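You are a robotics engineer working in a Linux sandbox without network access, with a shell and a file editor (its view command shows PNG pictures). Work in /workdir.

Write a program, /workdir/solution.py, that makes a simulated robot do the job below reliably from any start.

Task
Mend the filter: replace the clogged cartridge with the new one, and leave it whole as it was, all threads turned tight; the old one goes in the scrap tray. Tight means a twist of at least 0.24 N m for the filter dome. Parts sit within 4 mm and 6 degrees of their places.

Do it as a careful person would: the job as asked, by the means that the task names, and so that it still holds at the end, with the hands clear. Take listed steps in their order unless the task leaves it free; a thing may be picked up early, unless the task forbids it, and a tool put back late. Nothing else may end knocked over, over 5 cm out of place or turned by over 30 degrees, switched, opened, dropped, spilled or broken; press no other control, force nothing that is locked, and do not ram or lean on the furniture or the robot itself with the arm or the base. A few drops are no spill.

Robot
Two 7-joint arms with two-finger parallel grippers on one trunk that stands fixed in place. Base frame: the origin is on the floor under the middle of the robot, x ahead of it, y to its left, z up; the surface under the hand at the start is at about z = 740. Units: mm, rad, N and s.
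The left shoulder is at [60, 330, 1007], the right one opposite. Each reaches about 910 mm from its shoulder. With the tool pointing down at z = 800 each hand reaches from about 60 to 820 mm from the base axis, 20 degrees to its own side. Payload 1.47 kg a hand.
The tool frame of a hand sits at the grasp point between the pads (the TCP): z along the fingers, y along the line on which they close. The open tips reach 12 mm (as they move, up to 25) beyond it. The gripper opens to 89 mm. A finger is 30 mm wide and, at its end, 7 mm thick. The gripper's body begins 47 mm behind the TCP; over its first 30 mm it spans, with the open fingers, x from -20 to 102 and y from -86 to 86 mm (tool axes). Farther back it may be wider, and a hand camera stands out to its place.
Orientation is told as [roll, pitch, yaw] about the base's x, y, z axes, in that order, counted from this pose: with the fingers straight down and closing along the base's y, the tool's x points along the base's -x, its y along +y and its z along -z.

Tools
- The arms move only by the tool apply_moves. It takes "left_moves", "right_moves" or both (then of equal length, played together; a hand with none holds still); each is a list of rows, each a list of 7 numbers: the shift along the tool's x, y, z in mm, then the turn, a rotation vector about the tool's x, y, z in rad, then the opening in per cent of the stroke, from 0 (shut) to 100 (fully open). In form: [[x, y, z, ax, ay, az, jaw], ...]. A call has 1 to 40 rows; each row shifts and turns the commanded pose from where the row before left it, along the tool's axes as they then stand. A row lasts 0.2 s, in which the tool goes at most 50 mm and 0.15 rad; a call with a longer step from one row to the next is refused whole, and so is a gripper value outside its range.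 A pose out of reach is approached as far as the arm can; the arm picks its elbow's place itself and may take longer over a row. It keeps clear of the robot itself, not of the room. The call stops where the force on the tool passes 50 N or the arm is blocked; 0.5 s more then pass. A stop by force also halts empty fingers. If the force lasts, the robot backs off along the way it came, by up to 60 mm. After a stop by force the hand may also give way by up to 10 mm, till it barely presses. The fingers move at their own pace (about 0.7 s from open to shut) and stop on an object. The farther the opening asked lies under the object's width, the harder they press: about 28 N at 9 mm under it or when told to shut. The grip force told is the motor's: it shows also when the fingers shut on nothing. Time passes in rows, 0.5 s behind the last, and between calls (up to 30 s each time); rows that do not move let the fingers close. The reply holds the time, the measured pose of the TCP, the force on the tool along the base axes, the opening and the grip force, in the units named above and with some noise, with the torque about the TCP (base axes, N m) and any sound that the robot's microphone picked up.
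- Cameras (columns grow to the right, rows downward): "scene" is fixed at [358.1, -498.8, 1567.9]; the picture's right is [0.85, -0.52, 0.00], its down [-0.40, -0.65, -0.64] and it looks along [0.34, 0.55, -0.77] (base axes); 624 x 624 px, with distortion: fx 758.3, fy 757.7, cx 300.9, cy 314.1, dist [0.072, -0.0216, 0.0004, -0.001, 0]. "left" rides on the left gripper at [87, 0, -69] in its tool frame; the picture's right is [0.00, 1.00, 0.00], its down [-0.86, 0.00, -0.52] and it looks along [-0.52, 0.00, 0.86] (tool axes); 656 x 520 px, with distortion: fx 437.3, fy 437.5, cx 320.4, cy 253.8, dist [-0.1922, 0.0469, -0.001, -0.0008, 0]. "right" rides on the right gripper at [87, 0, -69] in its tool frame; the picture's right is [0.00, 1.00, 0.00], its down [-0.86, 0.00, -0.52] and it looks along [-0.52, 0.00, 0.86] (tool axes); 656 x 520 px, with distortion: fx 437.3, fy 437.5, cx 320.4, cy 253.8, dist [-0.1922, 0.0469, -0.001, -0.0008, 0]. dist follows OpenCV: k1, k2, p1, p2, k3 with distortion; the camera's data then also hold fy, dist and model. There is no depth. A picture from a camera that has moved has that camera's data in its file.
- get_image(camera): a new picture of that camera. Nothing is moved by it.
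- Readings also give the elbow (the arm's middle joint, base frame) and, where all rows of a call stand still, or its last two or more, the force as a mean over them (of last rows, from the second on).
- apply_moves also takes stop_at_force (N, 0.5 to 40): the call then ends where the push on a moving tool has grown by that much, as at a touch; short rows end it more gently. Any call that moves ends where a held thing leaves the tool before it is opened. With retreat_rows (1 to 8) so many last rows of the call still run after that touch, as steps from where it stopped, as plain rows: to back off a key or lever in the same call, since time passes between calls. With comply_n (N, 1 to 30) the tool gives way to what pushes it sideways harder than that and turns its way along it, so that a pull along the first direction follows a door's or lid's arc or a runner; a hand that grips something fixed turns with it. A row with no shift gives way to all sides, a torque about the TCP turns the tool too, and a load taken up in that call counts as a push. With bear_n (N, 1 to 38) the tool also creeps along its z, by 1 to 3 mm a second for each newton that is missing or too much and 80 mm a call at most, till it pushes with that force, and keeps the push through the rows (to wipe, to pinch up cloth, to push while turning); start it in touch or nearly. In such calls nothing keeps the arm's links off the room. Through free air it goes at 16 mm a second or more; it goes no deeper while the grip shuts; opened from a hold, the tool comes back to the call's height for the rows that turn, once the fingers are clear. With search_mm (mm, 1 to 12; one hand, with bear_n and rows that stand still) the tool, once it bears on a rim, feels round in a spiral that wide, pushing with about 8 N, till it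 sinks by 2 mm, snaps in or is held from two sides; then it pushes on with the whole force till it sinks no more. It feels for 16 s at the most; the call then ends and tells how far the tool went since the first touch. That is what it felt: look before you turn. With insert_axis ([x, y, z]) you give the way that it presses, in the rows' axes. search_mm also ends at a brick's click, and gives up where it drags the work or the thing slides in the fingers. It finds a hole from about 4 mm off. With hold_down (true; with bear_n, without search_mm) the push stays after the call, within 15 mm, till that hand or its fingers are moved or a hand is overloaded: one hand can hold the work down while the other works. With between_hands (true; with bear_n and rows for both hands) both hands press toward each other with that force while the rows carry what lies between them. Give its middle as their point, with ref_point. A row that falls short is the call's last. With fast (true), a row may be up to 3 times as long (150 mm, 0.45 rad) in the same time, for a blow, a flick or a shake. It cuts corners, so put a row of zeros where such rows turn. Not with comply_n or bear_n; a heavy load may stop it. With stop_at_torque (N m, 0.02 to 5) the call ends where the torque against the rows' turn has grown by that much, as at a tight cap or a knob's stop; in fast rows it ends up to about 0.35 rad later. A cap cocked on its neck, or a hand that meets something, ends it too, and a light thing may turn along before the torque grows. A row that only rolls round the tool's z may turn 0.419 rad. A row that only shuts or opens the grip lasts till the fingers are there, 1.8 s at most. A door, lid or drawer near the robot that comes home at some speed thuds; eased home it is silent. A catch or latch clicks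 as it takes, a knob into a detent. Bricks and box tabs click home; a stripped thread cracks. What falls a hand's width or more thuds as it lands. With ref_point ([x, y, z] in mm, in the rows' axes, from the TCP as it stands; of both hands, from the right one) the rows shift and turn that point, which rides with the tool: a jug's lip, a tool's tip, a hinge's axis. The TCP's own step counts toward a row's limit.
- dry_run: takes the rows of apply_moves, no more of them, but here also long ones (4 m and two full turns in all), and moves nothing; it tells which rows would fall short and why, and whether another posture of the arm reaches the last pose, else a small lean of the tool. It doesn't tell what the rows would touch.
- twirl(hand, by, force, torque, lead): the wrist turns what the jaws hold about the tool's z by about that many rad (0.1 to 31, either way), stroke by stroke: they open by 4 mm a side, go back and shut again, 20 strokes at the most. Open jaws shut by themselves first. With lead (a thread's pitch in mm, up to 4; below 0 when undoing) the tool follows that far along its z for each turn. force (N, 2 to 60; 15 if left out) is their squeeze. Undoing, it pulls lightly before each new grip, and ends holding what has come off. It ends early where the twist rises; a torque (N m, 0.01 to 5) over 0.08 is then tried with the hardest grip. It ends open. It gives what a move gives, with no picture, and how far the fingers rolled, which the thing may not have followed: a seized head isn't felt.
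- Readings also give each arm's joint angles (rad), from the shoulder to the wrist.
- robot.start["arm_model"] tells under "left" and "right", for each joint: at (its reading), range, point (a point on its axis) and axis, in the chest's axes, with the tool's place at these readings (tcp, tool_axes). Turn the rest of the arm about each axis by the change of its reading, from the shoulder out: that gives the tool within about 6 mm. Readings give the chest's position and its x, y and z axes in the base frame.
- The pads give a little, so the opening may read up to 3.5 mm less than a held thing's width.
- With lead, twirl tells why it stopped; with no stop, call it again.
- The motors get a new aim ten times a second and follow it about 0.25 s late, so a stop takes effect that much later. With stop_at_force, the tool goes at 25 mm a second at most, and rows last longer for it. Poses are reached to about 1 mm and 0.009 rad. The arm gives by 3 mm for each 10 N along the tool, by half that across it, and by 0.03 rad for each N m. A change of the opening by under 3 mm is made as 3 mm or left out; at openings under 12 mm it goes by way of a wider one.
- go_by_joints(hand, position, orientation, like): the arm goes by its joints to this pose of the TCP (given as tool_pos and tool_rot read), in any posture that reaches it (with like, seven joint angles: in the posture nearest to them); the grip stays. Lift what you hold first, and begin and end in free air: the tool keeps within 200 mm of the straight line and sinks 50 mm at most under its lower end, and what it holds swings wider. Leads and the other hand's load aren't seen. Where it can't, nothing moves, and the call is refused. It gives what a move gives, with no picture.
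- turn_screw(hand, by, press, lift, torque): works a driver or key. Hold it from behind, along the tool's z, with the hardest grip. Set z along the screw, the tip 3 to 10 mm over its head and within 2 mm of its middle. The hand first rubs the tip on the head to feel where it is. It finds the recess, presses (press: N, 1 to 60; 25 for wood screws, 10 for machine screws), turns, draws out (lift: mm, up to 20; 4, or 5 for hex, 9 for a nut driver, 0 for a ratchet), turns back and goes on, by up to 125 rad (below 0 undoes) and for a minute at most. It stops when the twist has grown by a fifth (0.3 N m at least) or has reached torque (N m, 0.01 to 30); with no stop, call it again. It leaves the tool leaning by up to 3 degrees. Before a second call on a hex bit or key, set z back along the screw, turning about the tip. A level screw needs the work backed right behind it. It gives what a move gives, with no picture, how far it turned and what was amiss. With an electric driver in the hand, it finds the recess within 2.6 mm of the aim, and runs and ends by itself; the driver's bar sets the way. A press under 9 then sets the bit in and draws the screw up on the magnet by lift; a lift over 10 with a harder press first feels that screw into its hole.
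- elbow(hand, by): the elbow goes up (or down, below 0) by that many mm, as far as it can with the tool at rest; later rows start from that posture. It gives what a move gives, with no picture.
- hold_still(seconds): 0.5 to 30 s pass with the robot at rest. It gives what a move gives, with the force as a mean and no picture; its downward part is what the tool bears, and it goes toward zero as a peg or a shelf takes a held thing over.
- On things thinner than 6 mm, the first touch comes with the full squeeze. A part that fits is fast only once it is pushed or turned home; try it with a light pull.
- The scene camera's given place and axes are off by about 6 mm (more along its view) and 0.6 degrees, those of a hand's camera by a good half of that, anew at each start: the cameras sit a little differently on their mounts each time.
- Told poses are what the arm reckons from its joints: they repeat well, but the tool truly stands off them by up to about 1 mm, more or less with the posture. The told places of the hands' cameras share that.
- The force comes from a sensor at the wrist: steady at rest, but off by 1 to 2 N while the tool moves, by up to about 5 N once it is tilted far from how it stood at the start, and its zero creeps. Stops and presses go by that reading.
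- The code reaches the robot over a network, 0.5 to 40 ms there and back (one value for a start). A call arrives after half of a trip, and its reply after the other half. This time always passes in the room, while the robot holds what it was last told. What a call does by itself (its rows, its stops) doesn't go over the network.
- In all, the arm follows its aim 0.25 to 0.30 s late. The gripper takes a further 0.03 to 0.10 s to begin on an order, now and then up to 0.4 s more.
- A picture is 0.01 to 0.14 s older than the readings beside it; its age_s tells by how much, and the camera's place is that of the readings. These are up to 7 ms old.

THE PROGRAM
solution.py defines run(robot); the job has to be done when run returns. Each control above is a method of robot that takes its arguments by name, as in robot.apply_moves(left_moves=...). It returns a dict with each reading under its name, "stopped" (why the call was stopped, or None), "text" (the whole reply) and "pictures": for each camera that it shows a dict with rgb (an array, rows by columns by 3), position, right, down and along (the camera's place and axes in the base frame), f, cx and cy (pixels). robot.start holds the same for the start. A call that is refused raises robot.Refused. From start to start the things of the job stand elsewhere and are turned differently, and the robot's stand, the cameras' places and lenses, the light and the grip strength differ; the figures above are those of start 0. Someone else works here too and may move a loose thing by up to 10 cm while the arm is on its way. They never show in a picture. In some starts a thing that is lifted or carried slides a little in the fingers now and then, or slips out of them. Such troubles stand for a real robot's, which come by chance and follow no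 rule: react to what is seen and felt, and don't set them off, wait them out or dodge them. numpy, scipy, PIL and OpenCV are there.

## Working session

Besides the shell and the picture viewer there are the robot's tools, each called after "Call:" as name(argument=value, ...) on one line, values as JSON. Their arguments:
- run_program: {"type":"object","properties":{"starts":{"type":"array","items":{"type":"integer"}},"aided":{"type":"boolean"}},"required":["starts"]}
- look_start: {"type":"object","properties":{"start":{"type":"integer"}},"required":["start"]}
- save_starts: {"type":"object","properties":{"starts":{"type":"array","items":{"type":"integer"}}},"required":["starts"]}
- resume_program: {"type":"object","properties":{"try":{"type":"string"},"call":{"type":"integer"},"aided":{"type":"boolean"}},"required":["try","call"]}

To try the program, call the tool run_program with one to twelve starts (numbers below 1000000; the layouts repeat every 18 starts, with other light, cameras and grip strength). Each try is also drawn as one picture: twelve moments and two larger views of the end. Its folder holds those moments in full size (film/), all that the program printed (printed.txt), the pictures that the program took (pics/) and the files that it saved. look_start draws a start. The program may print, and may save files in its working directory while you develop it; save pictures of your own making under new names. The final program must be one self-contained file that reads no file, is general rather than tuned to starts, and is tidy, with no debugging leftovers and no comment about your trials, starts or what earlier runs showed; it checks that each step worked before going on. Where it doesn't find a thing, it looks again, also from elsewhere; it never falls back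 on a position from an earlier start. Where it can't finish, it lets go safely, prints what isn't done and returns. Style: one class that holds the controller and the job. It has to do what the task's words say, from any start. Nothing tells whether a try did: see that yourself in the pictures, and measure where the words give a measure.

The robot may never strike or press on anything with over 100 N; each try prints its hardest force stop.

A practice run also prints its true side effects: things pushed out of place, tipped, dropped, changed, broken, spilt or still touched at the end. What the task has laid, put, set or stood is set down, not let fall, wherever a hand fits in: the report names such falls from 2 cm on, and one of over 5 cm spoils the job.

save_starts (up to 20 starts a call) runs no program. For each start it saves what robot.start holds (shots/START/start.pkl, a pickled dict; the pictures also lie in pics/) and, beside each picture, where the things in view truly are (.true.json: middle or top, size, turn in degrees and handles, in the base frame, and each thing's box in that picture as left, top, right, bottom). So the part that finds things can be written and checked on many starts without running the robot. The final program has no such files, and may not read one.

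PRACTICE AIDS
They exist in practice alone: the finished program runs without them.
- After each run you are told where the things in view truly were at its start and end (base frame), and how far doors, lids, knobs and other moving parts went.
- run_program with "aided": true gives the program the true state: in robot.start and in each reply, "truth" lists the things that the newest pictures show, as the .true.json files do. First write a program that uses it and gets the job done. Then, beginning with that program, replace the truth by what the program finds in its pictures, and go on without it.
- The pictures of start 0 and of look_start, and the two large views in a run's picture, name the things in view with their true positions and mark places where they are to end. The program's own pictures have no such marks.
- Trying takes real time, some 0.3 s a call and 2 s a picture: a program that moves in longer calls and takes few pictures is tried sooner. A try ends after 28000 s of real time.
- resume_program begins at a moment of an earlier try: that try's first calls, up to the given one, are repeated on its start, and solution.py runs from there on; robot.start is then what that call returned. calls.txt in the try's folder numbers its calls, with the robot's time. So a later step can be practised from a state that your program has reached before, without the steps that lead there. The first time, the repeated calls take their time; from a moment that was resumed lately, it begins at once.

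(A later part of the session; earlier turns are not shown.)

```bash
cd /workdir && cat dev/vis.py
```

```text
from functools import lru_cache

import cv2
import numpy as np
from scipy.spatial.transform import Rotation

TABLE = 740.0
UP = np.array([0.0, 0.0, 1.0])
BLUE, BROWN, RED, PALE, LATTICE, PLEATS, WOOD, ANY = range(8)


def cartridge(paper):
    return [(0, 8, 7.2, 20.6, BLUE), (8, 92, 7, 20.4, paper), (92, 100.2, 7.3, 20.8, BLUE)]


# Every thing is a stack of pieces: (bottom, top, bore, radius, look), in mm from its foot.
# A piece with three more numbers is a rounded rectangle: (middle x, half x, half y) of its core.
SHAPES = {
    "dome": [(0, 18, 32.2, 35.8, BLUE), (18, 122, 0, 35.4, ANY), (122, 126.6, 0, 35.7, BLUE),
             (126.6, 152.6, 0, 18.4, BLUE)],
    "cage": [(0, 6, 22, 25.3, PALE), (6, 92.1, 0, 25.1, LATTICE), (92.1, 101.3, 7.6, 25.4, PALE),
             *[(z, z + 2.4, 22, 25.4, PALE) for z in (26.9, 48.9, 70.9)]],
    "stopper": [(0, 16, 0, 6.3, BLUE), (16, 27.7, 0, 13.5, BLUE)],
    "old cartridge": cartridge(BROWN),
    "new cartridge": cartridge(PLEATS),
    "base": [(0, 22.7, 0, 28, PALE, 27.3, 54, 26.6), (24, 37.4, 27.1, 31.8, PALE), (24, 46.5, 0, 5.4, PALE)],
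    "tray": [(0, 40, 0, 12, RED, 0, 63, 53)],
}


FLAT = ("base", "tray")
# A height on each thing's axis, and the look that a picture must show there.
MARKS = {"dome": (130, BLUE), "cage": (50, LATTICE), "stopper": (20, BLUE), "old cartridge": (96, BLUE),
         "new cartridge": (96, BLUE), "base": (24, PALE), "tray": (40, RED)}


def unit(vectors):
    return vectors / (np.linalg.norm(vectors, axis=-1, keepdims=True) + 1e-9)


def ramp(values, zero, one):
    return np.clip((values - zero) / (one - zero), 0, 1)


def turn(vector):
    return Rotation.from_rotvec(vector).as_matrix()


def frame(origin, rotation=np.eye(3)):
    pose = np.eye(4)
    pose[:3, :3], pose[:3, 3] = rotation, origin
    return pose


def carry(pose, points):
    return points @ pose[:3, :3].T + pose[:3, 3]


def tilt_of(pose):
    return np.arccos(np.clip(pose[2, 2], -1, 1))


def height_of(name):
    return max(piece[1] for piece in SHAPES[name])


def middle_of(name, pose):
    return carry(pose, UP * height_of(name) / 2)


def lowest(name, pose):
    """The height of the lowest point of a round thing."""
    tilt = tilt_of(pose)
    return pose[2, 3] + min(z * np.cos(tilt) - piece[3] * np.sin(tilt) for piece in SHAPES[name] for z in piece[:2])


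def project(view, points):
    """Pixels of points of the base frame."""
    local = (points - view["camera"][:3, 3]) @ view["camera"][:3, :3]
    depth = np.maximum(local[..., 2], 1.0)
    x, y = local[..., 0] / depth, local[..., 1] / depth
    k1, k2, p1, p2, k3 = view["dist"]
    r2 = np.minimum(x * x + y * y, 2.0)
    gain = 1 + r2 * (k1 + r2 * (k2 + r2 * k3))
    bent = np.stack([x * gain + 2 * p1 * x * y + p2 * (r2 + 2 * x * x),
                     y * gain + 2 * p2 * x * y + p1 * (r2 + 2 * y * y)], -1)
    return bent * view["focal"] + view["centre"]


def sample(image, pixels):
    """Interpolated values at pixels; zero outside the picture."""
    flat = pixels.reshape(-1, 2).astype(np.float32)
    padded = np.resize(flat, (len(flat) // 512 + 1, 512, 2))
    values = cv2.remap(image, padded, None, cv2.INTER_LINEAR)
    return values.reshape(-1, *image.shape[2:])[:len(flat)].reshape(*pixels.shape[:-1], *image.shape[2:])


def chroma(rgb):
    """Red over blue and red over green, as logarithms: nearly free of the brightness."""
    logs = np.log(cv2.GaussianBlur(rgb.astype(np.float32), (0, 0), 1.2) + 6)
    return logs[..., :1] - logs[..., [2, 1]]


def make_view(picture, mount, wood, tool=None, gap=0.0):
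    """A picture with its corrected camera and a map for every look; wood is the table's chroma."""
    rgb = picture["rgb"].astype(np.float32)
    told = frame(picture["position"], np.transpose([picture[k] for k in ("right", "down", "along")]))
    view = {"told": told, "camera": told @ mount, "dist": picture["dist"],
            "focal": np.array([picture["f"], picture["fy"]]), "centre": np.array([picture["cx"], picture["cy"]])}
    warmth, redness = np.moveaxis(chroma(rgb) - wood, -1, 0)
    light = cv2.GaussianBlur(rgb.mean(2), (0, 0), 1.0)
    blue, red = ramp(warmth, -0.35, -0.55), ramp(redness, 0.55, 0.75)
    brown = ramp(redness, 0.1, 0.2) * (1 - red)
    shade = np.log(np.percentile(light, 70) / (light + 1)).clip(0, 0.8)
    pale = ramp(warmth - 0.2 * shade, -0.08, -0.16) * (1 - blue)
    lattice = ramp(np.sqrt(np.abs(cv2.cornerMinEigenVal(np.log(light + 20), 21))), 0.02, 0.05) * (1 - blue)
    pleats = (1 - blue) * (1 - brown) * (1 - red)
    table = pleats * (1 - pale) * ramp(light, 35, 55)
    view["looks"] = np.float32([blue, brown, red, pale, lattice, pleats, table])
    view["colour"] = np.dstack([cv2.GaussianBlur(rgb, (0, 0), 0.7), warmth]).astype(np.float32)
    view["clear"] = np.pad(np.ones((rgb.shape[0] - 8, rgb.shape[1] - 8), np.float32), 4)
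    for side in (-1, 1) if tool is not None else ():
        corners = [(x, side * (gap / 2 + y), z) for x in (-17, 17)
                   for y, z in ((-1, tip_of(gap) + 1), (10, tip_of(gap) + 1), (-1, -50), (45, -50))]
        pixels = project(view, carry(tool, np.array(corners)))
        cv2.fillConvexPoly(view["clear"], cv2.convexHull(pixels.round().astype(np.int32)), 0)
    return view


def tip_of(gap):
    """How far the fingertips reach beyond the TCP at this opening."""
    return 25 - 13 * (gap / 89) ** 2.3


def girth(piece, count):
    """Points round a piece at height zero and the outward directions there."""
    angles = (np.arange(count) + 0.5) * 2 * np.pi / count
    out = np.c_[np.cos(angles), np.sin(angles), np.zeros(count)]
    if len(piece) == 5:
        return piece[3] * out, out
    middle, half = np.array([piece[5], 0, 0]), np.array([*piece[6:], 0])
    rays = out * (half + piece[3]) * 1.2
    core = np.clip(rays, -half, half)
    out = unit(rays - core)
    return middle + core + piece[3] * out, out


@lru_cache(None)
def edge_table(name):
    """Points that may show as edges; per row: place, outward, end (-1, 1, 0 on a wall), bare, blue, bore."""
    rows = []
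    for piece in SHAPES[name]:
        bottom, top, bore, radius, look = piece[:5]
        points, out = girth(piece, 48 if len(piece) == 5 else 96)
        step = 1 if radius > 10 else 3
        for z, end in ((bottom, -1), (top, 1)):
            covers = [other[4] for other in SHAPES[name]
                      if len(piece) == 5 and other[0] < z + end < other[1] and other[3] > radius - 3]
            bare = not covers
            if look in (BLUE, PALE, RED) and look not in covers:
                rows += [(*p + z * UP, *o, end, bare, look == BLUE, 0) for p, o in zip(points[::step], out[::step])]
            if bore and bare:
                rows += [(*bore * o + z * UP, *-o, end, 1, 0, 1) for o in out[::1 if bore > 10 else 2]]
        if len(piece) == 5 and look != ANY:
            rows += [(*p + z * UP, *o, 0, 0, look == BLUE, 0)
                     for z in np.arange(bottom + 2, top - 1, 3.0) for p, o in zip(points, out)]
    return np.array(rows, float)


def hidden(points, eye, name, pose):
    """Which points the thing hides from the eye."""
    inverse = np.linalg.inv(pose)
    start = carry(inverse, points)
    ray = carry(inverse, eye) - start + 1e-6
    result = np.zeros(len(points), bool)
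    for bottom, top, bore, radius, *_ in (piece for piece in SHAPES[name] if len(piece) == 5):
        ends = np.sort((np.array([[bottom + 0.3], [top - 0.3]]) - start[:, 2]) / ray[:, 2], 0).clip(0, 1)
        nearest = np.clip(-(start * ray)[:, :2].sum(1) / (ray[:, :2] ** 2).sum(1), *ends)
        spans = np.linalg.norm(start[:, :2] + np.vstack([ends, nearest])[..., None] * ray[:, :2], axis=-1)
        result |= (ends[1] > ends[0]) & (spans[2] < radius - 0.6) & (spans.max(0) > bore + 0.6)
    return result


def match_edges(view, name, pose, others, reach):
    """For each edge point in view: its place on the thing, the normal, the edge found and its strength."""
    table = edge_table(name)
    points, out, (end, bare, blue, bore) = table[:, :3], table[:, 3:6], table[:, 6:].T
    eye = view["camera"][:3, 3]
    sight = carry(np.linalg.inv(pose), eye) - points
    facing = (unit(sight[:, :2]) * out[:, :2]).sum(1)
    wall, face = facing > 0, end * unit(sight)[:, 2] > np.where(bare > 0, 0, 0.5)
    rim = np.where(bare > 0, wall != face, wall & ~face)
    keep = np.where(end == 0, np.abs(facing) < 0.066, np.where(bore > 0, face, rim))
    if name in FLAT:
        keep = (keep | face) & (end > 0)
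    points, out, end, blue, wall = (column[keep] for column in (points, out, end, blue, wall))
    along = np.where(end[:, None] == 0, UP, np.cross(UP, out))
    inward = np.where((wall & (end != 0))[:, None], -end[:, None] * UP, -out)
    world = carry(pose, points)
    pixels = project(view, world)
    tangent = unit(project(view, carry(pose, points + along)) - pixels)
    normal = tangent[:, ::-1] * [1, -1]
    normal *= -np.sign((normal * (project(view, carry(pose, points + inward)) - pixels)).sum(1))[:, None]
    seen = sample(view["clear"], pixels) > 0.9
    for other, place in [(name, pose), *others]:
        seen &= ~hidden(world, eye, other, place)
    points, pixels, tangent, normal, blue = (column[seen] for column in (points, pixels, tangent, normal, blue))
    if len(points) < 12:
        return np.zeros((0, 3)), np.zeros((0, 2)), np.zeros((0, 2)), np.zeros(0)
    steps = np.arange(-reach - 3, reach + 4)
    line = pixels[:, None] + steps[:, None] * normal[:, None]
    profile = sum(sample(view["colour"], line + shift * tangent[:, None]) for shift in (-1.5, 0, 1.5)) / 3
    slope = np.linalg.norm(profile[:, 3:-1, :3] - profile[:, 1:-3, :3], axis=2)
    strength = (slope / (profile[:, 2:-2, :3].mean(2) + 40))[:, 1:-1]
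    inside, outside = profile[:, 1:-5, 3], profile[:, 5:-1, 3]
    border = np.maximum(ramp(outside - inside, 0.0, 0.15), 0.7 * ramp(outside, -0.45, -0.6))
    strength *= np.where(blue[:, None] > 0, border * ramp(inside, -0.1, -0.3), 1)
    strength *= (slope[:, 1:-1] >= slope[:, :-2]) & (slope[:, 1:-1] >= slope[:, 2:])
    best = np.argmax(np.sqrt(strength) * (1 - 0.5 * (steps[3:-3] / reach) ** 2), 1)
    index = np.arange(len(points))
    before, peak, after = (slope[index, best + k] for k in range(3))
    offset = steps[3:-3][best] + np.clip((after - before) / (2 * (2 * peak - before - after) + 1e-6), -0.5, 0.5)
    return points, normal, pixels + offset[:, None] * normal, ramp(strength[index, best], 0.03, 0.12)


def fit(views, name, pose, spread, others=(), mount=None, reaches=(12, 9, 6, 4, 3, 3)):
    """Pull the thing's edges onto those of the pictures; gives the pose and the share of edges that agree.

    spread is how far the pose may go: across (mm), up (mm), tilt (rad), turn (rad).
    With mount, the camera's place on the hand is fitted too, and that array is updated."""
    middle = middle_of(name, pose)
    scale = np.r_[np.repeat(spread, [2, 1, 2, 1]), [] if mount is None else [4, 4, 6, 0.007, 0.007, 0.007]]

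    def placed(state):
        value = state * scale
        if mount is not None:
            mount[:] = frame(value[6:9], turn(value[9:]))
            for view in views:
                view["camera"] = view["told"] @ mount
        return frame(middle + value[:3], turn(value[3:6])) @ frame(-middle) @ pose

    def misses(state):
        place = placed(state)
        return np.concatenate([((project(view, carry(place, points)) - found) * normal).sum(1)
                               for view, (points, normal, found, _) in zip(views, matches)])

    state = np.zeros(len(scale))
    for reach in reaches:
        matches = [match_edges(view, name, placed(state), others, reach) for view in views]
        strength = np.concatenate([match[3] for match in matches])
        if not len(strength):
            return pose, 0.0
        slopes = np.transpose([(misses(state + 1e-3 * step) - misses(state)) / 1e-3 for step in np.eye(len(state))])
        for softness in (reach / 2, reach / 4):
            miss = misses(state)
            weighted = slopes.T * strength / (1 + (miss / softness) ** 2) / 2.0 ** 2
            state -= np.linalg.solve(weighted @ slopes + np.eye(len(state)), weighted @ miss + state)
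    return placed(state), np.mean(strength * np.exp(-misses(state) ** 2))


@lru_cache(None)
def patch_table(name):
    """Points with a look to expect; per row: place, facing, look, wanted. Round things turn x to the eye."""
    pieces = SHAPES[name]
    if name in FLAT:
        return np.array([(*p + pieces[0][1] * UP + step * o, *UP, pieces[0][4], step < 0)
                         for p, o in zip(*girth(pieces[0], 20)) for step in (-9, 9)], float)
    rows = []
    for bottom, top, bore, radius, look in pieces[:3 if name == "cage" else None]:
        if look == ANY:
            continue
        narrow = radius < 0.7 * max(piece[3] for piece in pieces)
        shy = UP * narrow * (1 if bottom else -1)
        for z in np.linspace(bottom, top, 2 * min(3, int((top - bottom) // 14) + 1) + 1)[1::2]:
            outs = [np.array([np.cos(a), np.sin(a), 0]) for a in (-0.7, 0, 0.7)]
            rows += [(*radius * o + z * UP, *o + shy, look, 1) for o in outs]
            if look not in (PLEATS, LATTICE) and not narrow:
                rows += [(0, side * (radius + 6), z, 0, 0, 0, look, 0) for side in (-1, 1)]
        for z, end in ((bottom, -1), (top, 1)):
            if z in (0, height_of(name)):
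                rows += [(0, 0, z + end * 8, 0.5, 0, 0, look, 0)] * (look == BLUE and narrow)
                rows += [(*0.8 * radius * o + z * UP, *end * UP, look, 1)
                         for o in girth((0,) * 5, 6)[1] if bore < radius / 2]
                rows += [(-radius - 6, 0, z, *end * UP, look, 0), (radius + 6, 0, z, *-end * UP, look, 0)] * (not narrow)
    return np.array(rows, float)


def likeness(view, name, origins, rotations):
    """How well the colours of the picture agree with the thing in each of many poses (0 to 1)."""
    table = patch_table(name)
    sight = unit(view["camera"][:3, 3] - origins - rotations[:, :, 2] * height_of(name) / 2)
    if name not in FLAT:
        side = unit(np.cross(rotations[:, :, 2], sight))
        rotations = np.stack([np.cross(side, rotations[:, :, 2]), side, rotations[:, :, 2]], -1)
    pixels = project(view, origins[:, None] + table[:, :3] @ rotations.transpose(0, 2, 1))
    facing = np.einsum("nij,ni->nj", rotations, sight) @ table[:, 3:6].T
    weight = np.where(table[:, 3:6].any(1), facing.clip(0, 1), 0.5)
    agree = np.zeros(weight.shape)
    for look in set(table[:, 6]):
        agree[:, table[:, 6] == look] = sample(view["looks"][int(look)], pixels[:, table[:, 6] == look])
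    agree = 0.4 + sample(view["clear"], pixels) * (np.where(table[:, 7] > 0, agree, 1 - agree) - 0.4)
    shares = [(weight * agree)[:, rows].sum(1) / (weight[:, rows].sum(1) + 1e-6)
              for rows in (table[:, 7] == 0, table[:, 7] > 0)]
    return shares[1] * (0.4 + 0.6 * shares[0])


def guesses(views, name, tilt, support, near, radius, count):
    """The likeliest poses with this tilt on a support of this height, within radius of near."""
    step = 4 if name == "stopper" else 8 if name in FLAT else 6
    grid = np.mgrid[-radius:radius + 1:step, -radius:radius + 1:step].reshape(2, -1).T
    grid = grid[np.linalg.norm(grid, axis=1) <= radius] + near[:2]
    mark, look = MARKS[name]
    rise = -lowest(name, frame([0, 0, 0], turn([0, tilt, 0])))
    seeds = np.c_[grid, np.full(len(grid), support + rise + mark * np.cos(tilt))]
    level = tilt in (0, np.pi)
    marked = views[-1]["clear"] if level and name != "tray" else cv2.blur(views[-1]["looks"][look], (9, 9))
    seeds = seeds[sample(marked, project(views[-1], seeds)) > 0.5]
    headings = 1 if level and name not in FLAT else 16 if name == "stopper" else 36
    found = []
    for heading in np.arange(headings if len(seeds) else 0) * 2 * np.pi / headings:
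        rotation = turn(heading * UP) @ turn([0, tilt, 0])
        origins = seeds - mark * rotation[:, 2]
        scores = np.mean([likeness(view, name, origins, np.tile(rotation, (len(seeds), 1, 1))) for view in views], 0)
        found += [(scores[k], frame(origins[k], rotation)) for k in np.argsort(-scores)[:60] if scores[k] > 0.45]
    chosen, ends = [], []
    for _, pose in sorted(found, key=lambda item: -item[0]):
        these = carry(pose, np.array([[0, 0, 0], [60, 0, 0] if name in FLAT else [0, 0, height_of(name)]]))
        if len(chosen) < count and all(np.abs(these - those).max() > 2 * step for those in ends):
            chosen.append(pose)
            ends.append(these)
    return chosen


def best_fit(views, name, poses, others):
    """Fit each of the poses; gives the best with its score (0 to 1)."""
    best = (None, 0.0)
    for guess in poses:
        pose, share = fit(views, name, guess, (8, 0.5, 0.002, 0.15) if name in FLAT else (8, 6, 0.2, 0.2), others)
        score = share * np.mean([likeness(view, name, pose[None, :3, 3], pose[None, :3, :3]) for view in views])
        best = max(best, (pose, score * ramp(lowest(name, pose), TABLE - 16, TABLE - 4)), key=lambda item: item[1])
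    return best
```

```bash
cd /workdir && cat dev/v0.py && cat dev/t1.py dev/data.py dev/samples.py dev/t4.py dev/t7.py dev/t8.py
```

```text
import numpy as np, cv2, pickle
from scipy.spatial.transform import Rotation as Rot
R0=np.diag([-1.,1,-1])
def frame(rpy): return Rot.from_euler('xyz',rpy).as_matrix()@R0
SH={'left':np.array([60,330,1007.]),'right':np.array([60,-330,1007.])}
SG={'left':1,'right':-1}
class Stop(Exception): pass
class J:
    def __init__(s,robot):
        s.r=robot; s.truth={}; s.log=[]; s.take(robot.start); s.jaw={'left':100,'right':100}
        s.aim={h:s.meas(h) for h in SH}
    def take(s,rep):
        if 'left_tool_pos' in rep: s.last=rep
        s.seen=set()
        for t in rep.get('truth',[]) or []: s.truth[t['name']]=t; s.seen.add(t['name'])
        return rep
    def bearing(s,h,p): return np.arctan2(p[1]-SH[h][1],p[0]-SH[h][0])
    def meas(s,h):
        p=np.array(s.last[h+'_tool_pos'],float); r=np.array(s.last[h+'_tool_rot'],float)
        g=s.bearing(h,p)+SG[h]*(s.last[h+'_joint angles'][6]+3.05)
        r[2]+=2*np.pi*np.round((g-r[2])/2/np.pi)
        return np.r_[p,r]
    def show(s,h,tag):
        l=s.last
        print(tag,l['t'],'aim',s.aim[h].round(2).tolist(),'err',(s.meas(h)-s.aim[h]).round(3).tolist(),'F',l[h+'_wrist_force'],'gap',l[h+'_finger_gap'],'q',np.round(l[h+'_joint angles'],1)[[3,6]].tolist(),'el',np.round(l[h+'_elbow']).tolist(),(l['stopped'] or '')[:90],[x for x in l['text'].split('\n') if not x.startswith(('left','right','chest','t:','stopped'))])
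    def move(s,h,p=None,r=None,step=30,jaw=None,tag='',**kw):
        a=s.aim[h]; b=a.copy()
        if p is not None: b[:3]=p
        if r is not None: b[3:]=r
        if jaw is not None: s.jaw[h]=min(100,jaw/.888)
        d=b-a; n=int(max(1,np.ceil(np.linalg.norm(d[:3])/step),np.ceil(np.linalg.norm(d[3:])/.14)))
        rows=[]
        for i in range(n):
            A=frame(a[3:]+d[3:]*i/n);Bm=frame(a[3:]+d[3:]*(i+1)/n)
            rows.append([float(v) for v in [*(A.T@d[:3]/n),*Rot.from_matrix(A.T@Bm).as_rotvec(),s.jaw[h]]])
        if not kw: rows+=[[0,0,0,0,0,0,s.jaw[h]]]*2
        s.aim[h]=b
        for i in range(0,len(rows),40):
            s.take(s.r.apply_moves(**{h+'_moves':rows[i:i+40]},**kw))
            if s.last['stopped']:
                k=np.dot(s.meas(h)[:3]-a[:3],d[:3])/max(d[:3]@d[:3],1e-9)
                s.aim[h]=a+k*d; break
        if np.linalg.norm(s.meas(h)[:3]-s.aim[h][:3])>5: print('!!! SHORT',s.last['text'].split('\n')[-1][:200],[x for x in s.last['text'].split('\n') if 'row' in x]); s.show(h,tag); s.aim[h]=s.meas(h); raise Stop('short')
        s.show(h,tag); return s.last['stopped']
    def trim(s,h):
        for k in range(3):
            want=s.aim[h].copy(); e=s.meas(h)-want
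            if np.hypot(*e[:2])<.5 and np.abs(e[3:5]).max()<.004: break
            s.aim[h]=want+.8*e; s.move(h,want[:3],want[3:],tag=' trim')
    def pic(s,c,tag):
        rep=s.take(s.r.get_image(camera=c)); p=dict(rep['pictures'][c])
        s.log.append(dict(tag=tag,cam=c,pic=p,pose={h:s.meas(h) for h in SH},gap={h:s.last[h+'_finger_gap'] for h in SH},truth={k:s.truth[k] for k in s.seen}))
        print('PIC',tag,c,[(k.split()[0 if 'cartridge' in k[3:] else -1],s.truth[k]['centre'],s.truth[k].get('tilt')) for k in sorted(s.seen) if any(w in k for w in('dome','cage','stopper','cartridge','water','tray'))])
    def T(s,n):
        t=s.truth[n]; return np.array(t.get('centre',t.get('top')),float)
    def ori(s,h,p,lean=0): return np.array([0,-lean,s.bearing(h,p)+SG[h]*.5])
    def grasp(s,h,name,below,gap,r,tag,off=0,hover=50):
        t=s.truth[name]; c=s.T(name); top=t['foot_top_z'][1]
        zt=frame(r)[:,2]
        s.move(h,np.r_[c[:2],max(top+hover,s.aim[h][2])],r,jaw=88.8,tag='to '+tag)
        s.move(h,np.r_[c[:2],top+hover]); s.pic(h,tag+'_hover')
        if np.linalg.norm(s.T(name)-c)>8: print('!!! MOVED',name); return s.grasp(h,name,below,gap,r,tag,off,hover)
        if s.truth[name]['tilt']>10: raise Stop('tipped '+name)
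        c=s.T(name)
        p=np.r_[c[:2],top-below]-off*zt
        s.move(h,p,jaw=gap,step=10,stop_at_force=8,tag='down'); s.trim(h); s.pic(h,tag+'_pre')
        if np.linalg.norm(s.T(name)-c)>8: print('!!! MOVED late',name); s.move(h,np.r_[c[:2],top+hover]); return s.grasp(h,name,below,gap,r,tag,off,hover)
        s.move(h,jaw=0,tag='shut')
        return s.aim[h][:3]-np.r_[c[:2],t['foot_top_z'][0]]
    def held(s,h,name,tag):
        s.pic(h,tag)
        if s.last[h+'_finger_gap']<15: s.pic('scene','lost'); s.move(h,s.aim[h][:3]+[-30,0,20],jaw=88); s.pic(h,'lost'); raise Stop('lost '+name)
    def lift(s,h,name,o,z,tag):
        s.move(h,np.r_[s.aim[h][:2],z+o[2]],step=15,tag='lift'); s.held(h,name,tag+'_lift')
    def park(s,h,name,o,xy,tag,z=740):
        s.move(h,np.r_[xy+o[:2],s.aim[h][2]],tag='carry'); s.held(h,name,tag+'_carry')
        s.move(h,np.r_[xy+o[:2],z+25+o[2]],step=20,tag='lower'); s.held(h,name,tag+'_low')
        s.move(h,np.r_[xy+o[:2],z-8+o[2]],step=2,stop_at_force=3,tag='touch')
        s.move(h,jaw=88.8); s.move(h,s.aim[h][:3]+[0,0,65]); s.pic(h,tag+'_parked')
    def insert(s,h,name,o,entry,seat,tag,r):
        c=s.axis
        s.move(h,np.r_[c+o[:2]+[-25,65],s.aim[h][2]],r,tag='side'); s.move(h,np.r_[s.aim[h][:2],entry+15+o[2]]); s.held(h,name,tag+'_side')
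        if s.truth[name]['tilt']>3: raise Stop('tilted in hand')
        s.move(h,np.r_[c+o[:2],entry+15+o[2]],tag='over'); s.trim(h); s.held(h,name,tag+'_over')
        e=s.T(name)[:2]-c; print('off',e)
        base=s.aim[h][:2]-.7*e
        for d in [(0,0),(1.5,0),(-1.5,0),(0,1.5),(0,-1.5)]:
            s.move(h,np.r_[base+d,entry+4+o[2]]); s.trim(h)
            s.move(h,np.r_[base+d,seat-8+o[2]],step=4,stop_at_force=3,tag='insert')
            if s.aim[h][2]-o[2]<seat+3: break
            print('!!! CAUGHT',name,s.aim[h][2]-o[2])
        else: raise Stop('insert')
        s.pic(h,tag+'_seated')
        s.move(h,jaw=s.last[h+'_finger_gap']+20); s.move(h,s.aim[h][:3]+[0,0,55],jaw=88.8); s.pic(h,tag+'_in')
    def spot(s,near,taken,h='both'):
        best=None
        for x in range(360,620,10):
            for y in range(-200,420,10):
                p=np.array([x,y],float)
                if any(np.linalg.norm(p-q)<r for q,r in taken): continue
                if np.linalg.norm(p-SH['left'][:2])>600 or (h=='both' and np.linalg.norm(p-SH['right'][:2])>620): continue
                c=np.linalg.norm(p-near)
                if best is None or c<best[0]: best=(c,p)
        taken.append((best[1],125)); return best[1]
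    def leanpose(s,h,foot,o,R0_,lean):
        b=s.bearing(h,foot); L=Rot.from_rotvec(lean*np.array([np.sin(b),-np.cos(b),0])).as_matrix()
        r=Rot.from_matrix(L@frame(R0_)@R0).as_euler('xyz'); r[2]+=2*np.pi*np.round((R0_[2]-r[2])/2/np.pi)
        return foot+L@o,r
    def job(s):
        h='left'; D,C,O,N='filter dome','cartridge cage','clogged cartridge','new cartridge'
        c=s.T(D)[:2]; b=s.bearing(h,c); u=np.array([np.cos(b),np.sin(b)])
        rest=np.array([470,min(s.aim['right'][1],c[1]-340),1030]); s.move('right',rest,s.ori('right',rest)-[0,0,.3],tag='rest')
        s.move(h,np.r_[c-120*u,1030],[0,0,b+.4]); s.pic(h,'survey')
        c=s.T(D)[:2]
        for k,(back,z,pitch,yaw) in enumerate([(20,950,0,.5),(20,955,0,1.6),(20,955,0,2.7),(50,975,-.3,.5)]):
            s.move(h,np.r_[c-back*u,z],[0,pitch,b+yaw],tag='cal'); s.pic(h,'cal%d'%k)
        c=s.T(D)[:2]
        lean=max(0,(np.linalg.norm(c-SH[h][:2])-640)/400)
        r=s.ori(h,c)
        s.grasp(h,D,-5,60,r,'dome',hover=35)
        for k in range(3):
            s.take(s.r.twirl(hand=h,by=-25.,force=20,torque=.8,lead=-4)); s.aim[h]=s.meas(h); s.show(h,'twirl')
            if s.last['stopped']: break
        s.pic(h,'dome_off'); s.axis=c=s.T(D)[:2]
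        o=np.array([0,0,s.aim[h][2]-s.truth[D]['foot_top_z'][0]]); r2=np.array([0,0,s.aim[h][5]]); c=s.aim[h][:2].copy()
        s.move(h,*s.leanpose(h,np.r_[c,800],o,r2,0),step=8); s.move(h,*s.leanpose(h,np.r_[c,890],o,r2,lean),step=12,tag='lift'); s.held(h,D,'dome_lift')
        taken=[(s.T('water filter')[:2],175),(s.T(N)[:2],150),(s.T('scrap')[:2],170),(np.array([650,580.]),230)]
        relay=np.linalg.norm(c-SH['right'][:2])>670
        pO=s.spot(c+[-100,-100],taken) if relay else None
        pC=s.spot(c+[-100,70],taken,'left'); pD=s.spot(c+[-100,170],taken,'left'); print('spots',pO,pC,pD)
        s.move(h,np.r_[pD,890+o[2]],r2+[0,0,s.bearing(h,pD)-b]); s.park(h,D,o,pD,'dome')
        s.move(h,np.r_[s.aim[h][:2],965])
        o=s.grasp(h,C,5,72,r,'cage'); s.lift(h,C,o,888,'cage'); s.park(h,C,o,pC,'cage')
        s.move(h,np.r_[s.aim[h][:2],940])
        if relay:
            o=s.grasp(h,O,2,64,r,'old'); s.lift(h,O,o,888,'old'); s.park(h,O,o,pO,'old')
            s.move(h,np.r_[s.aim[h][:2],940])
        s.move(h,np.r_[s.T(N)[0]-100,max(s.T(N)[1],s.T(O)[1]+330),970],s.ori(h,s.T(N)))
        h='right'; rr=s.ori(h,s.T(O))-[0,0,.2]
        s.move(h,np.r_[s.T('scrap')[:2]-[90,0],980],s.ori(h,s.T('scrap'))); s.pic(h,'tray')
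        o=s.grasp(h,O,2,80,rr,'old2'); s.lift(h,O,o,800 if relay else 890,'old2'); s.move(h,r=s.ori(h,s.T('scrap'))); s.park(h,O,o,s.T('scrap')[:2],'old2',744)
        s.move(h,np.r_[s.aim[h][:2],1000]); s.move('right',rest,s.ori('right',rest)-[0,0,.3],tag='rest')
        h='left'; s.axis=c=s.T(C)[:2]*0+s.axis
        s.move(h,np.r_[c,950],r); s.move(h,np.r_[c,900]); s.pic(h,'socket'); s.move(h,np.r_[c,940])
        o=s.grasp(h,N,2,64,s.ori(h,s.T(N)),'new'); s.lift(h,N,o,815,'new'); s.insert(h,N,o,795,764,'new',r); s.axis=c=s.T(N)[:2]
        s.move(h,np.r_[s.aim[h][:2],950])
        o=s.grasp(h,C,5,72,r,'cage2'); s.lift(h,C,o,888,'cage2'); s.insert(h,C,o,864,766,'cage2',r)
        s.move(h,np.r_[s.aim[h][:2],950])
        o=s.grasp(h,D,-5,60,r,'dome3',hover=35); s.lift(h,D,o,892,'dome3')
        s.move(h,*s.leanpose(h,np.r_[c+[-25,65],892],o,r,lean)); s.held(h,D,'dome3_side')
        s.move(h,*s.leanpose(h,np.r_[c,892],o,r,lean)); s.held(h,D,'dome3_over')
        s.move(h,*s.leanpose(h,np.r_[c,795],o,r,0),step=8); s.trim(h); s.held(h,D,'dome3_low')
        s.move(h,np.r_[c,765]+o,step=3,stop_at_force=3,tag='insert'); s.pic(h,'dome3_seated')
        s.take(s.r.twirl(hand=h,by=22.,force=20,torque=.3,lead=4)); s.aim[h]=s.meas(h); s.show(h,'twirl')
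        s.move(h,jaw=0)
        s.take(s.r.apply_moves(left_moves=[[0,0,0,0,0,.02,0]]*3+[[0,0,0,0,0,0,0]]*2)); print('TORQUE',s.last['left_ft_torque'])
        s.move(h,jaw=88); s.move(h,s.aim[h][:3]+[0,0,45]); s.pic(h,'end'); s.move(h,np.r_[c-150*u,1040])
def run(robot):
    j=J(robot)
    try: j.job(); print('RESULT done')
    except Stop as e: print('RESULT stop',e)
    finally:
        for l in j.log: l['pic']['rgb']=cv2.imencode('.png',l['pic']['rgb'])[1]
        pickle.dump(j.log,open('log.pkl','wb'))
        print(' '*3000)
from data import *
from vis import *
import time
R0=np.diag([-1.,1,-1])
NM={'dome':'filter dome','cage':'cartridge cage','stopper':'sealing stopper','old cartridge':'clogged cartridge','new cartridge':'new cartridge'}
def tool(l,h=None):
    p=l['pose'][h or l['cam']]; return frame(p[:3],Rotation.from_euler('xyz',p[3:]).as_matrix()@R0)
def wood_of(L,cam):
    v=[]
    for l in [l for l in L if l['cam']==cam][:5]:
        rgb=l['pic']['rgb']; v.append(np.median(chroma(rgb)[rgb.mean(2)>60],0))
    return np.median(v,0)
def view(l,mount,wood):
    c=l['cam']
    return make_view(l['pic'],mount,wood,*(() if c=='scene' else (tool(l),l['gap'][c])))
def true_pose(l,name):
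    t=l['truth'][NM[name]]; return frame(np.array(t['centre'])-UP*height_of(name)/2)
def draw(im,v,name,pose,others=(),k=1):
    pts,n,f,s=match_edges(v,name,pose,others,3)
    for p,q,w in zip(project(v,carry(pose,pts)),f,s):
        good=w*np.exp(-(np.linalg.norm(p-q)/1.5)**2)>.5
        cv2.circle(im,tuple(((p+.5)*k*16-8).round().astype(int)),16,(0,255,0) if good else (255,0,0),-1,cv2.LINE_AA,4)
    c,_=cv2.findContours((v['clear']<.5).astype('u1'),cv2.RETR_LIST,cv2.CHAIN_APPROX_SIMPLE); cv2.drawContours(im,[x*k for x in c],-1,(255,255,0),1)
    return im
def calib(L,idx=range(5),verbose=True):
    wood=wood_of(L,'left'); mount=np.eye(4)
    V=[view(L[i],mount,wood) for i in idx]; p=true_pose(L[0],'dome'); p[2,3]=764
    p2,q=fit(V,'dome',p,(20,.3,.002,1e-4),mount=mount,reaches=(25,20,16,12,9,6,4,3,3))
    if verbose: print(mount[:3,3].round(2),Rotation.from_matrix(mount[:3,:3]).as_rotvec().round(4),(p2-p)[:3,3].round(2),round(q,2))
    return mount,wood,V,p2
RUNS=['010_start%d'%i for i in(2,4,5,7,11,13,15,17)]+['008_start9','008_start1']
if __name__=='__main__':
    for r in RUNS[::-1]:
        L=load(r); t=time.time(); mount,wood,V,p=calib(L)
    print(time.time()-t)
    ims=[draw(cv2.resize(L[i]['pic']['rgb'],None,fx=2,fy=2,interpolation=cv2.INTER_CUBIC),V[i],'dome',p,k=2)[150:900,250:950] for i in (0,1,4)]
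    sheet(ims,range(3),3,.9)
import pickle,cv2,numpy as np,glob
def load(run):
    L=pickle.load(open(glob.glob(f'/workdir/runs/{run}')[0]+'/log.pkl','rb'))
    for l in L:
        if l['pic']['rgb'].ndim<3: l['pic']['rgb']=cv2.imdecode(l['pic']['rgb'],1)
    return L
def sheet(ims,labels,cols,sc,out='/workdir/v/a.png'):
    ims=[cv2.resize(np.ascontiguousarray(i[:,:,::-1]),None,fx=sc,fy=sc,interpolation=cv2.INTER_AREA if sc<1 else cv2.INTER_CUBIC) for i in ims]
    H=max(i.shape[0] for i in ims);W=max(i.shape[1] for i in ims);rows=(len(ims)+cols-1)//cols
    M=np.zeros((rows*H,cols*W,3),np.uint8)
    for k,i in enumerate(ims):
        cv2.putText(i,str(labels[k]),(4,14),0,.45,(0,255,255),1)
        M[k//cols*H:k//cols*H+i.shape[0],k%cols*W:k%cols*W+i.shape[1]]=i
    cv2.imwrite(out,M)
from t2 import *
import vis,os
ALL=RUNS+['012_start%d'%i for i in(21,24,26,28,30,32,34,37)]
KEY={'dome':'dome','dome2':'dome','dome3':'dome','cage':'cage','cage2':'cage','old':'old cartridge','old2':'old cartridge','new':'new cartridge'}
def base_pose(l):
    t=l['truth']['water filter']; a=np.radians(t['yaw']); R=turn(a*UP)
    return frame(np.r_[t['centre'][:2],740]-R@[46.2,8.5,0],R)
def others_of(l,name):
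    o=[]
    for n in NM:
        t=l['truth'].get(NM[n])
        if n!=name and t and t['tilt']<3: o.append((n,true_pose(l,n)))
    if 'water filter' in l['truth'] and name!='base': o.append(('base',base_pose(l)))
    return o
def samples(L):
    "name, picture indexes, pose guess or None, kind"
    S=[('dome',[i for i,l in enumerate(L) if l['tag'][:3] in('sur','cal')],'fixed')]
    S.append(('base',S[0][1],'flat'))
    tags=[l['tag'] for l in L]
    for i,l in enumerate(L):
        t=l['tag']
        if l['cam']!='left': continue
        if '_' in t:
            k,w=t.split('_'); n=KEY[k.rstrip('234')]; tr=l['truth'].get(NM[n])
            if not tr or tr['tilt']>2 or k=='dome' and w in('hover','pre'): continue
            if w in('hover','pre','parked','in'):
                S.append((n,[i],'fixed'))
                if n=='cage' and l['truth'].get('sealing stopper',{}).get('tilt',9)<2: S.append(('stopper',[i],'fixed'))
            elif w in('lift','carry','low','side','over') and l['gap']['left']>20: S.append((n,[i],'held'))
        if t in('socket','new_side','old_hover') and 'water filter' in l['truth']: S.append(('base',[i],'flat'))
        if t.startswith('close') and tags.index(t)==i:
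            n=[k for k in NM if NM[k]==t[6:]]
            if n and NM[n[0]] in l['truth'] and NM[n[0]] in L[i+1]['truth'] and l['truth'][t[6:]]['centre']==L[i+1]['truth'][t[6:]]['centre']: S.append((n[0],[i,i+1],'loose'))
    return S
SPREAD={'fixed':(5,.4,.003,1e-4),'flat':(5,.3,.001,.05),'held':(5,5,.05,1e-4),'loose':(4,3,.15,.2)}
if __name__=='__main__':
    import scipy.sparse as sp, scipy.sparse.linalg as spl
    D=[]
    for r in ALL:
        L=load(r); S=samples(L); mount,wood,V,p=calib(L,S[0][1],False); views={}
        for n,idx,kind in S:
            for i in idx:
                if i not in views:
                    v=view(L[i],mount,wood); del v['looks']; v['colour']=v['colour'].astype('f2'); v['clear']=v['clear'].astype('u1'); views[i]=v
            l=L[idx[0]]; V=[dict(views[i],colour=views[i]['colour'].astype('f4'),clear=views[i]['clear'].astype('f4')) for i in idx]; o=others_of(l,n)
            if kind=='loose': p0,q=best_pose(V,l,n,o)
            else: p0=base_pose(l) if n=='base' else true_pose(l,n)
            if kind=='fixed' and n=='dome' and len(idx)>1: p0[2,3]=764
            p,q=fit(V,n,p0,SPREAD[kind],o)
            D.append(dict(run=r,name=n,idx=idx,kind=kind,p0=p0,p=p,q=q,others=o,tag=l['tag'],mount=mount))
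        pickle.dump(views,open(f'/tmp/views_{r}.pkl','wb'))
    pickle.dump(D,open('/tmp/D.pkl','wb'))
    for n in SHAPES:
        for k in SPREAD:
            d=[x for x in D if x['name']==n and x['kind']==k]
            if d: print(n,k,len(d),np.percentile([x['q'] for x in d],[0,20,50,80]).round(2),np.std([(x['p']-x['p0'])[:3,3] for x in d],0).round(2))
from samples import *
import sys
def rests(name):
    if name in FLAT: return [(0,740)]
    if name=='stopper': return [(t,740+s) for t in(0,1.1,1.6,2.2,np.pi) for s in(0,)]+[(0,740+85),(0,740+111)]
    return [(0,742),(0,764),(np.pi/2,740),(np.pi,740),(.6,740),(1.25,740),(1.85,740)]
def detect(V,name,near,radius,count=8,o=()):
    return best_fit(V,name,[g for t,s in rests(name) for g in guesses(V,name,t,s,near,radius,count)],o)
if __name__=='__main__':
  rng=np.random.default_rng(0)
  for s in sys.argv[1:]:
    L=load('012_start'+s); mount,wood,V,p=calib(L,samples(L)[0][1],False)
    for name in list(NM)+['base']:
        tn=NM.get(name,'water filter'); ls=[l for l in L if l['tag']=='close '+tn and tn in l['truth']]
        if not ls: continue
        t=ls[-1]['truth'][tn]; V=[view(l,mount,wood) for l in ls]; t0=time.time()
        c=np.array(t['centre']) if name!='base' else middle_of(name,base_pose(ls[0]))
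        p,q=detect(V,name,c+rng.normal(0,10,3),80)
        if p is None: print(s,name,'NONE',t); continue
        print(s,name[:7].ljust(7),len(V),'tilt',t['tilt'],round(np.degrees(tilt_of(p))),'err',(middle_of(name,p)-c).round(1),'q %.2f'%q,'%.1fs'%(time.time()-t0))
from samples import *
rng=np.random.default_rng(0); Q={}
for r in ALL[::2]:
    L=load(r); S=samples(L); mount,wood,V,pd=calib(L,S[0][1],False)
    for n,idx,kind in S:
        if len(idx)>1: continue
        l=L[idx[0]]; v=view(l,mount,wood); o=others_of(l,n); p0=base_pose(l) if n=='base' else true_pose(l,n)
        p,q=best_fit([v],n,[p0],o); c=likeness(v,n,p[None,:3,3],p[None,:3,:3])[0]
        a=rng.uniform(0,6.3); d=np.array([np.cos(a),np.sin(a),0])
        res=[q,c,np.degrees(tilt_of(p)),abs((p-p0)[2,3])]
        for k in (3,6,25):
            p2,q2=best_fit([v],n,[frame(k*d)@p0],o); ok=p2 is not None and np.linalg.norm((p2-p)[:3,3])<1.5
            res+=[ok, 0 if ok else q2]
        Q.setdefault((n,kind),[]).append(res)
np.set_printoptions(linewidth=200,suppress=True,precision=2)
for k,v in Q.items():
    v=np.array(v,float); print(k,len(v),'q',np.percentile(v[:,0],[0,10,50]),'c',np.percentile(v[:,1],[0,50]),'tilt,dz',v[:,2:4].max(0),'conv',v[:,[4,6,8]].mean(0),'false',v[:,[5,7,9]].max(0))
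from samples import *
rng=np.random.default_rng(0)
for reaches in [(25,20,16,12,9,6,4,3,3),(45,40,32,25,20,16,12,9,6,4,3,3)]:
  bad=0;n=0
  for r in ALL[::2]:
    L=load(r); idx=samples(L)[0][1]; m0,wood,V,p0=calib(L,idx,False)
    for k in range(6):
        err=frame(rng.normal(0,1,3)*[4,4,8],turn(rng.normal(0,.008,3))); W=[dict(v,told=v['told']@m0@np.linalg.inv(err)) for v in V]; m=np.eye(4)
        p,q=fit(W,'dome',frame(np.r_[rng.normal(0,5,2),0])@p0,(20,.3,.002,1e-4),mount=m,reaches=reaches); n+=1
        if np.linalg.norm((m-err)[:3,3])>1.5: bad+=1; print(r,(m-err)[:3,3].round(1),round(q,2))
  print(reaches,bad,n)
```

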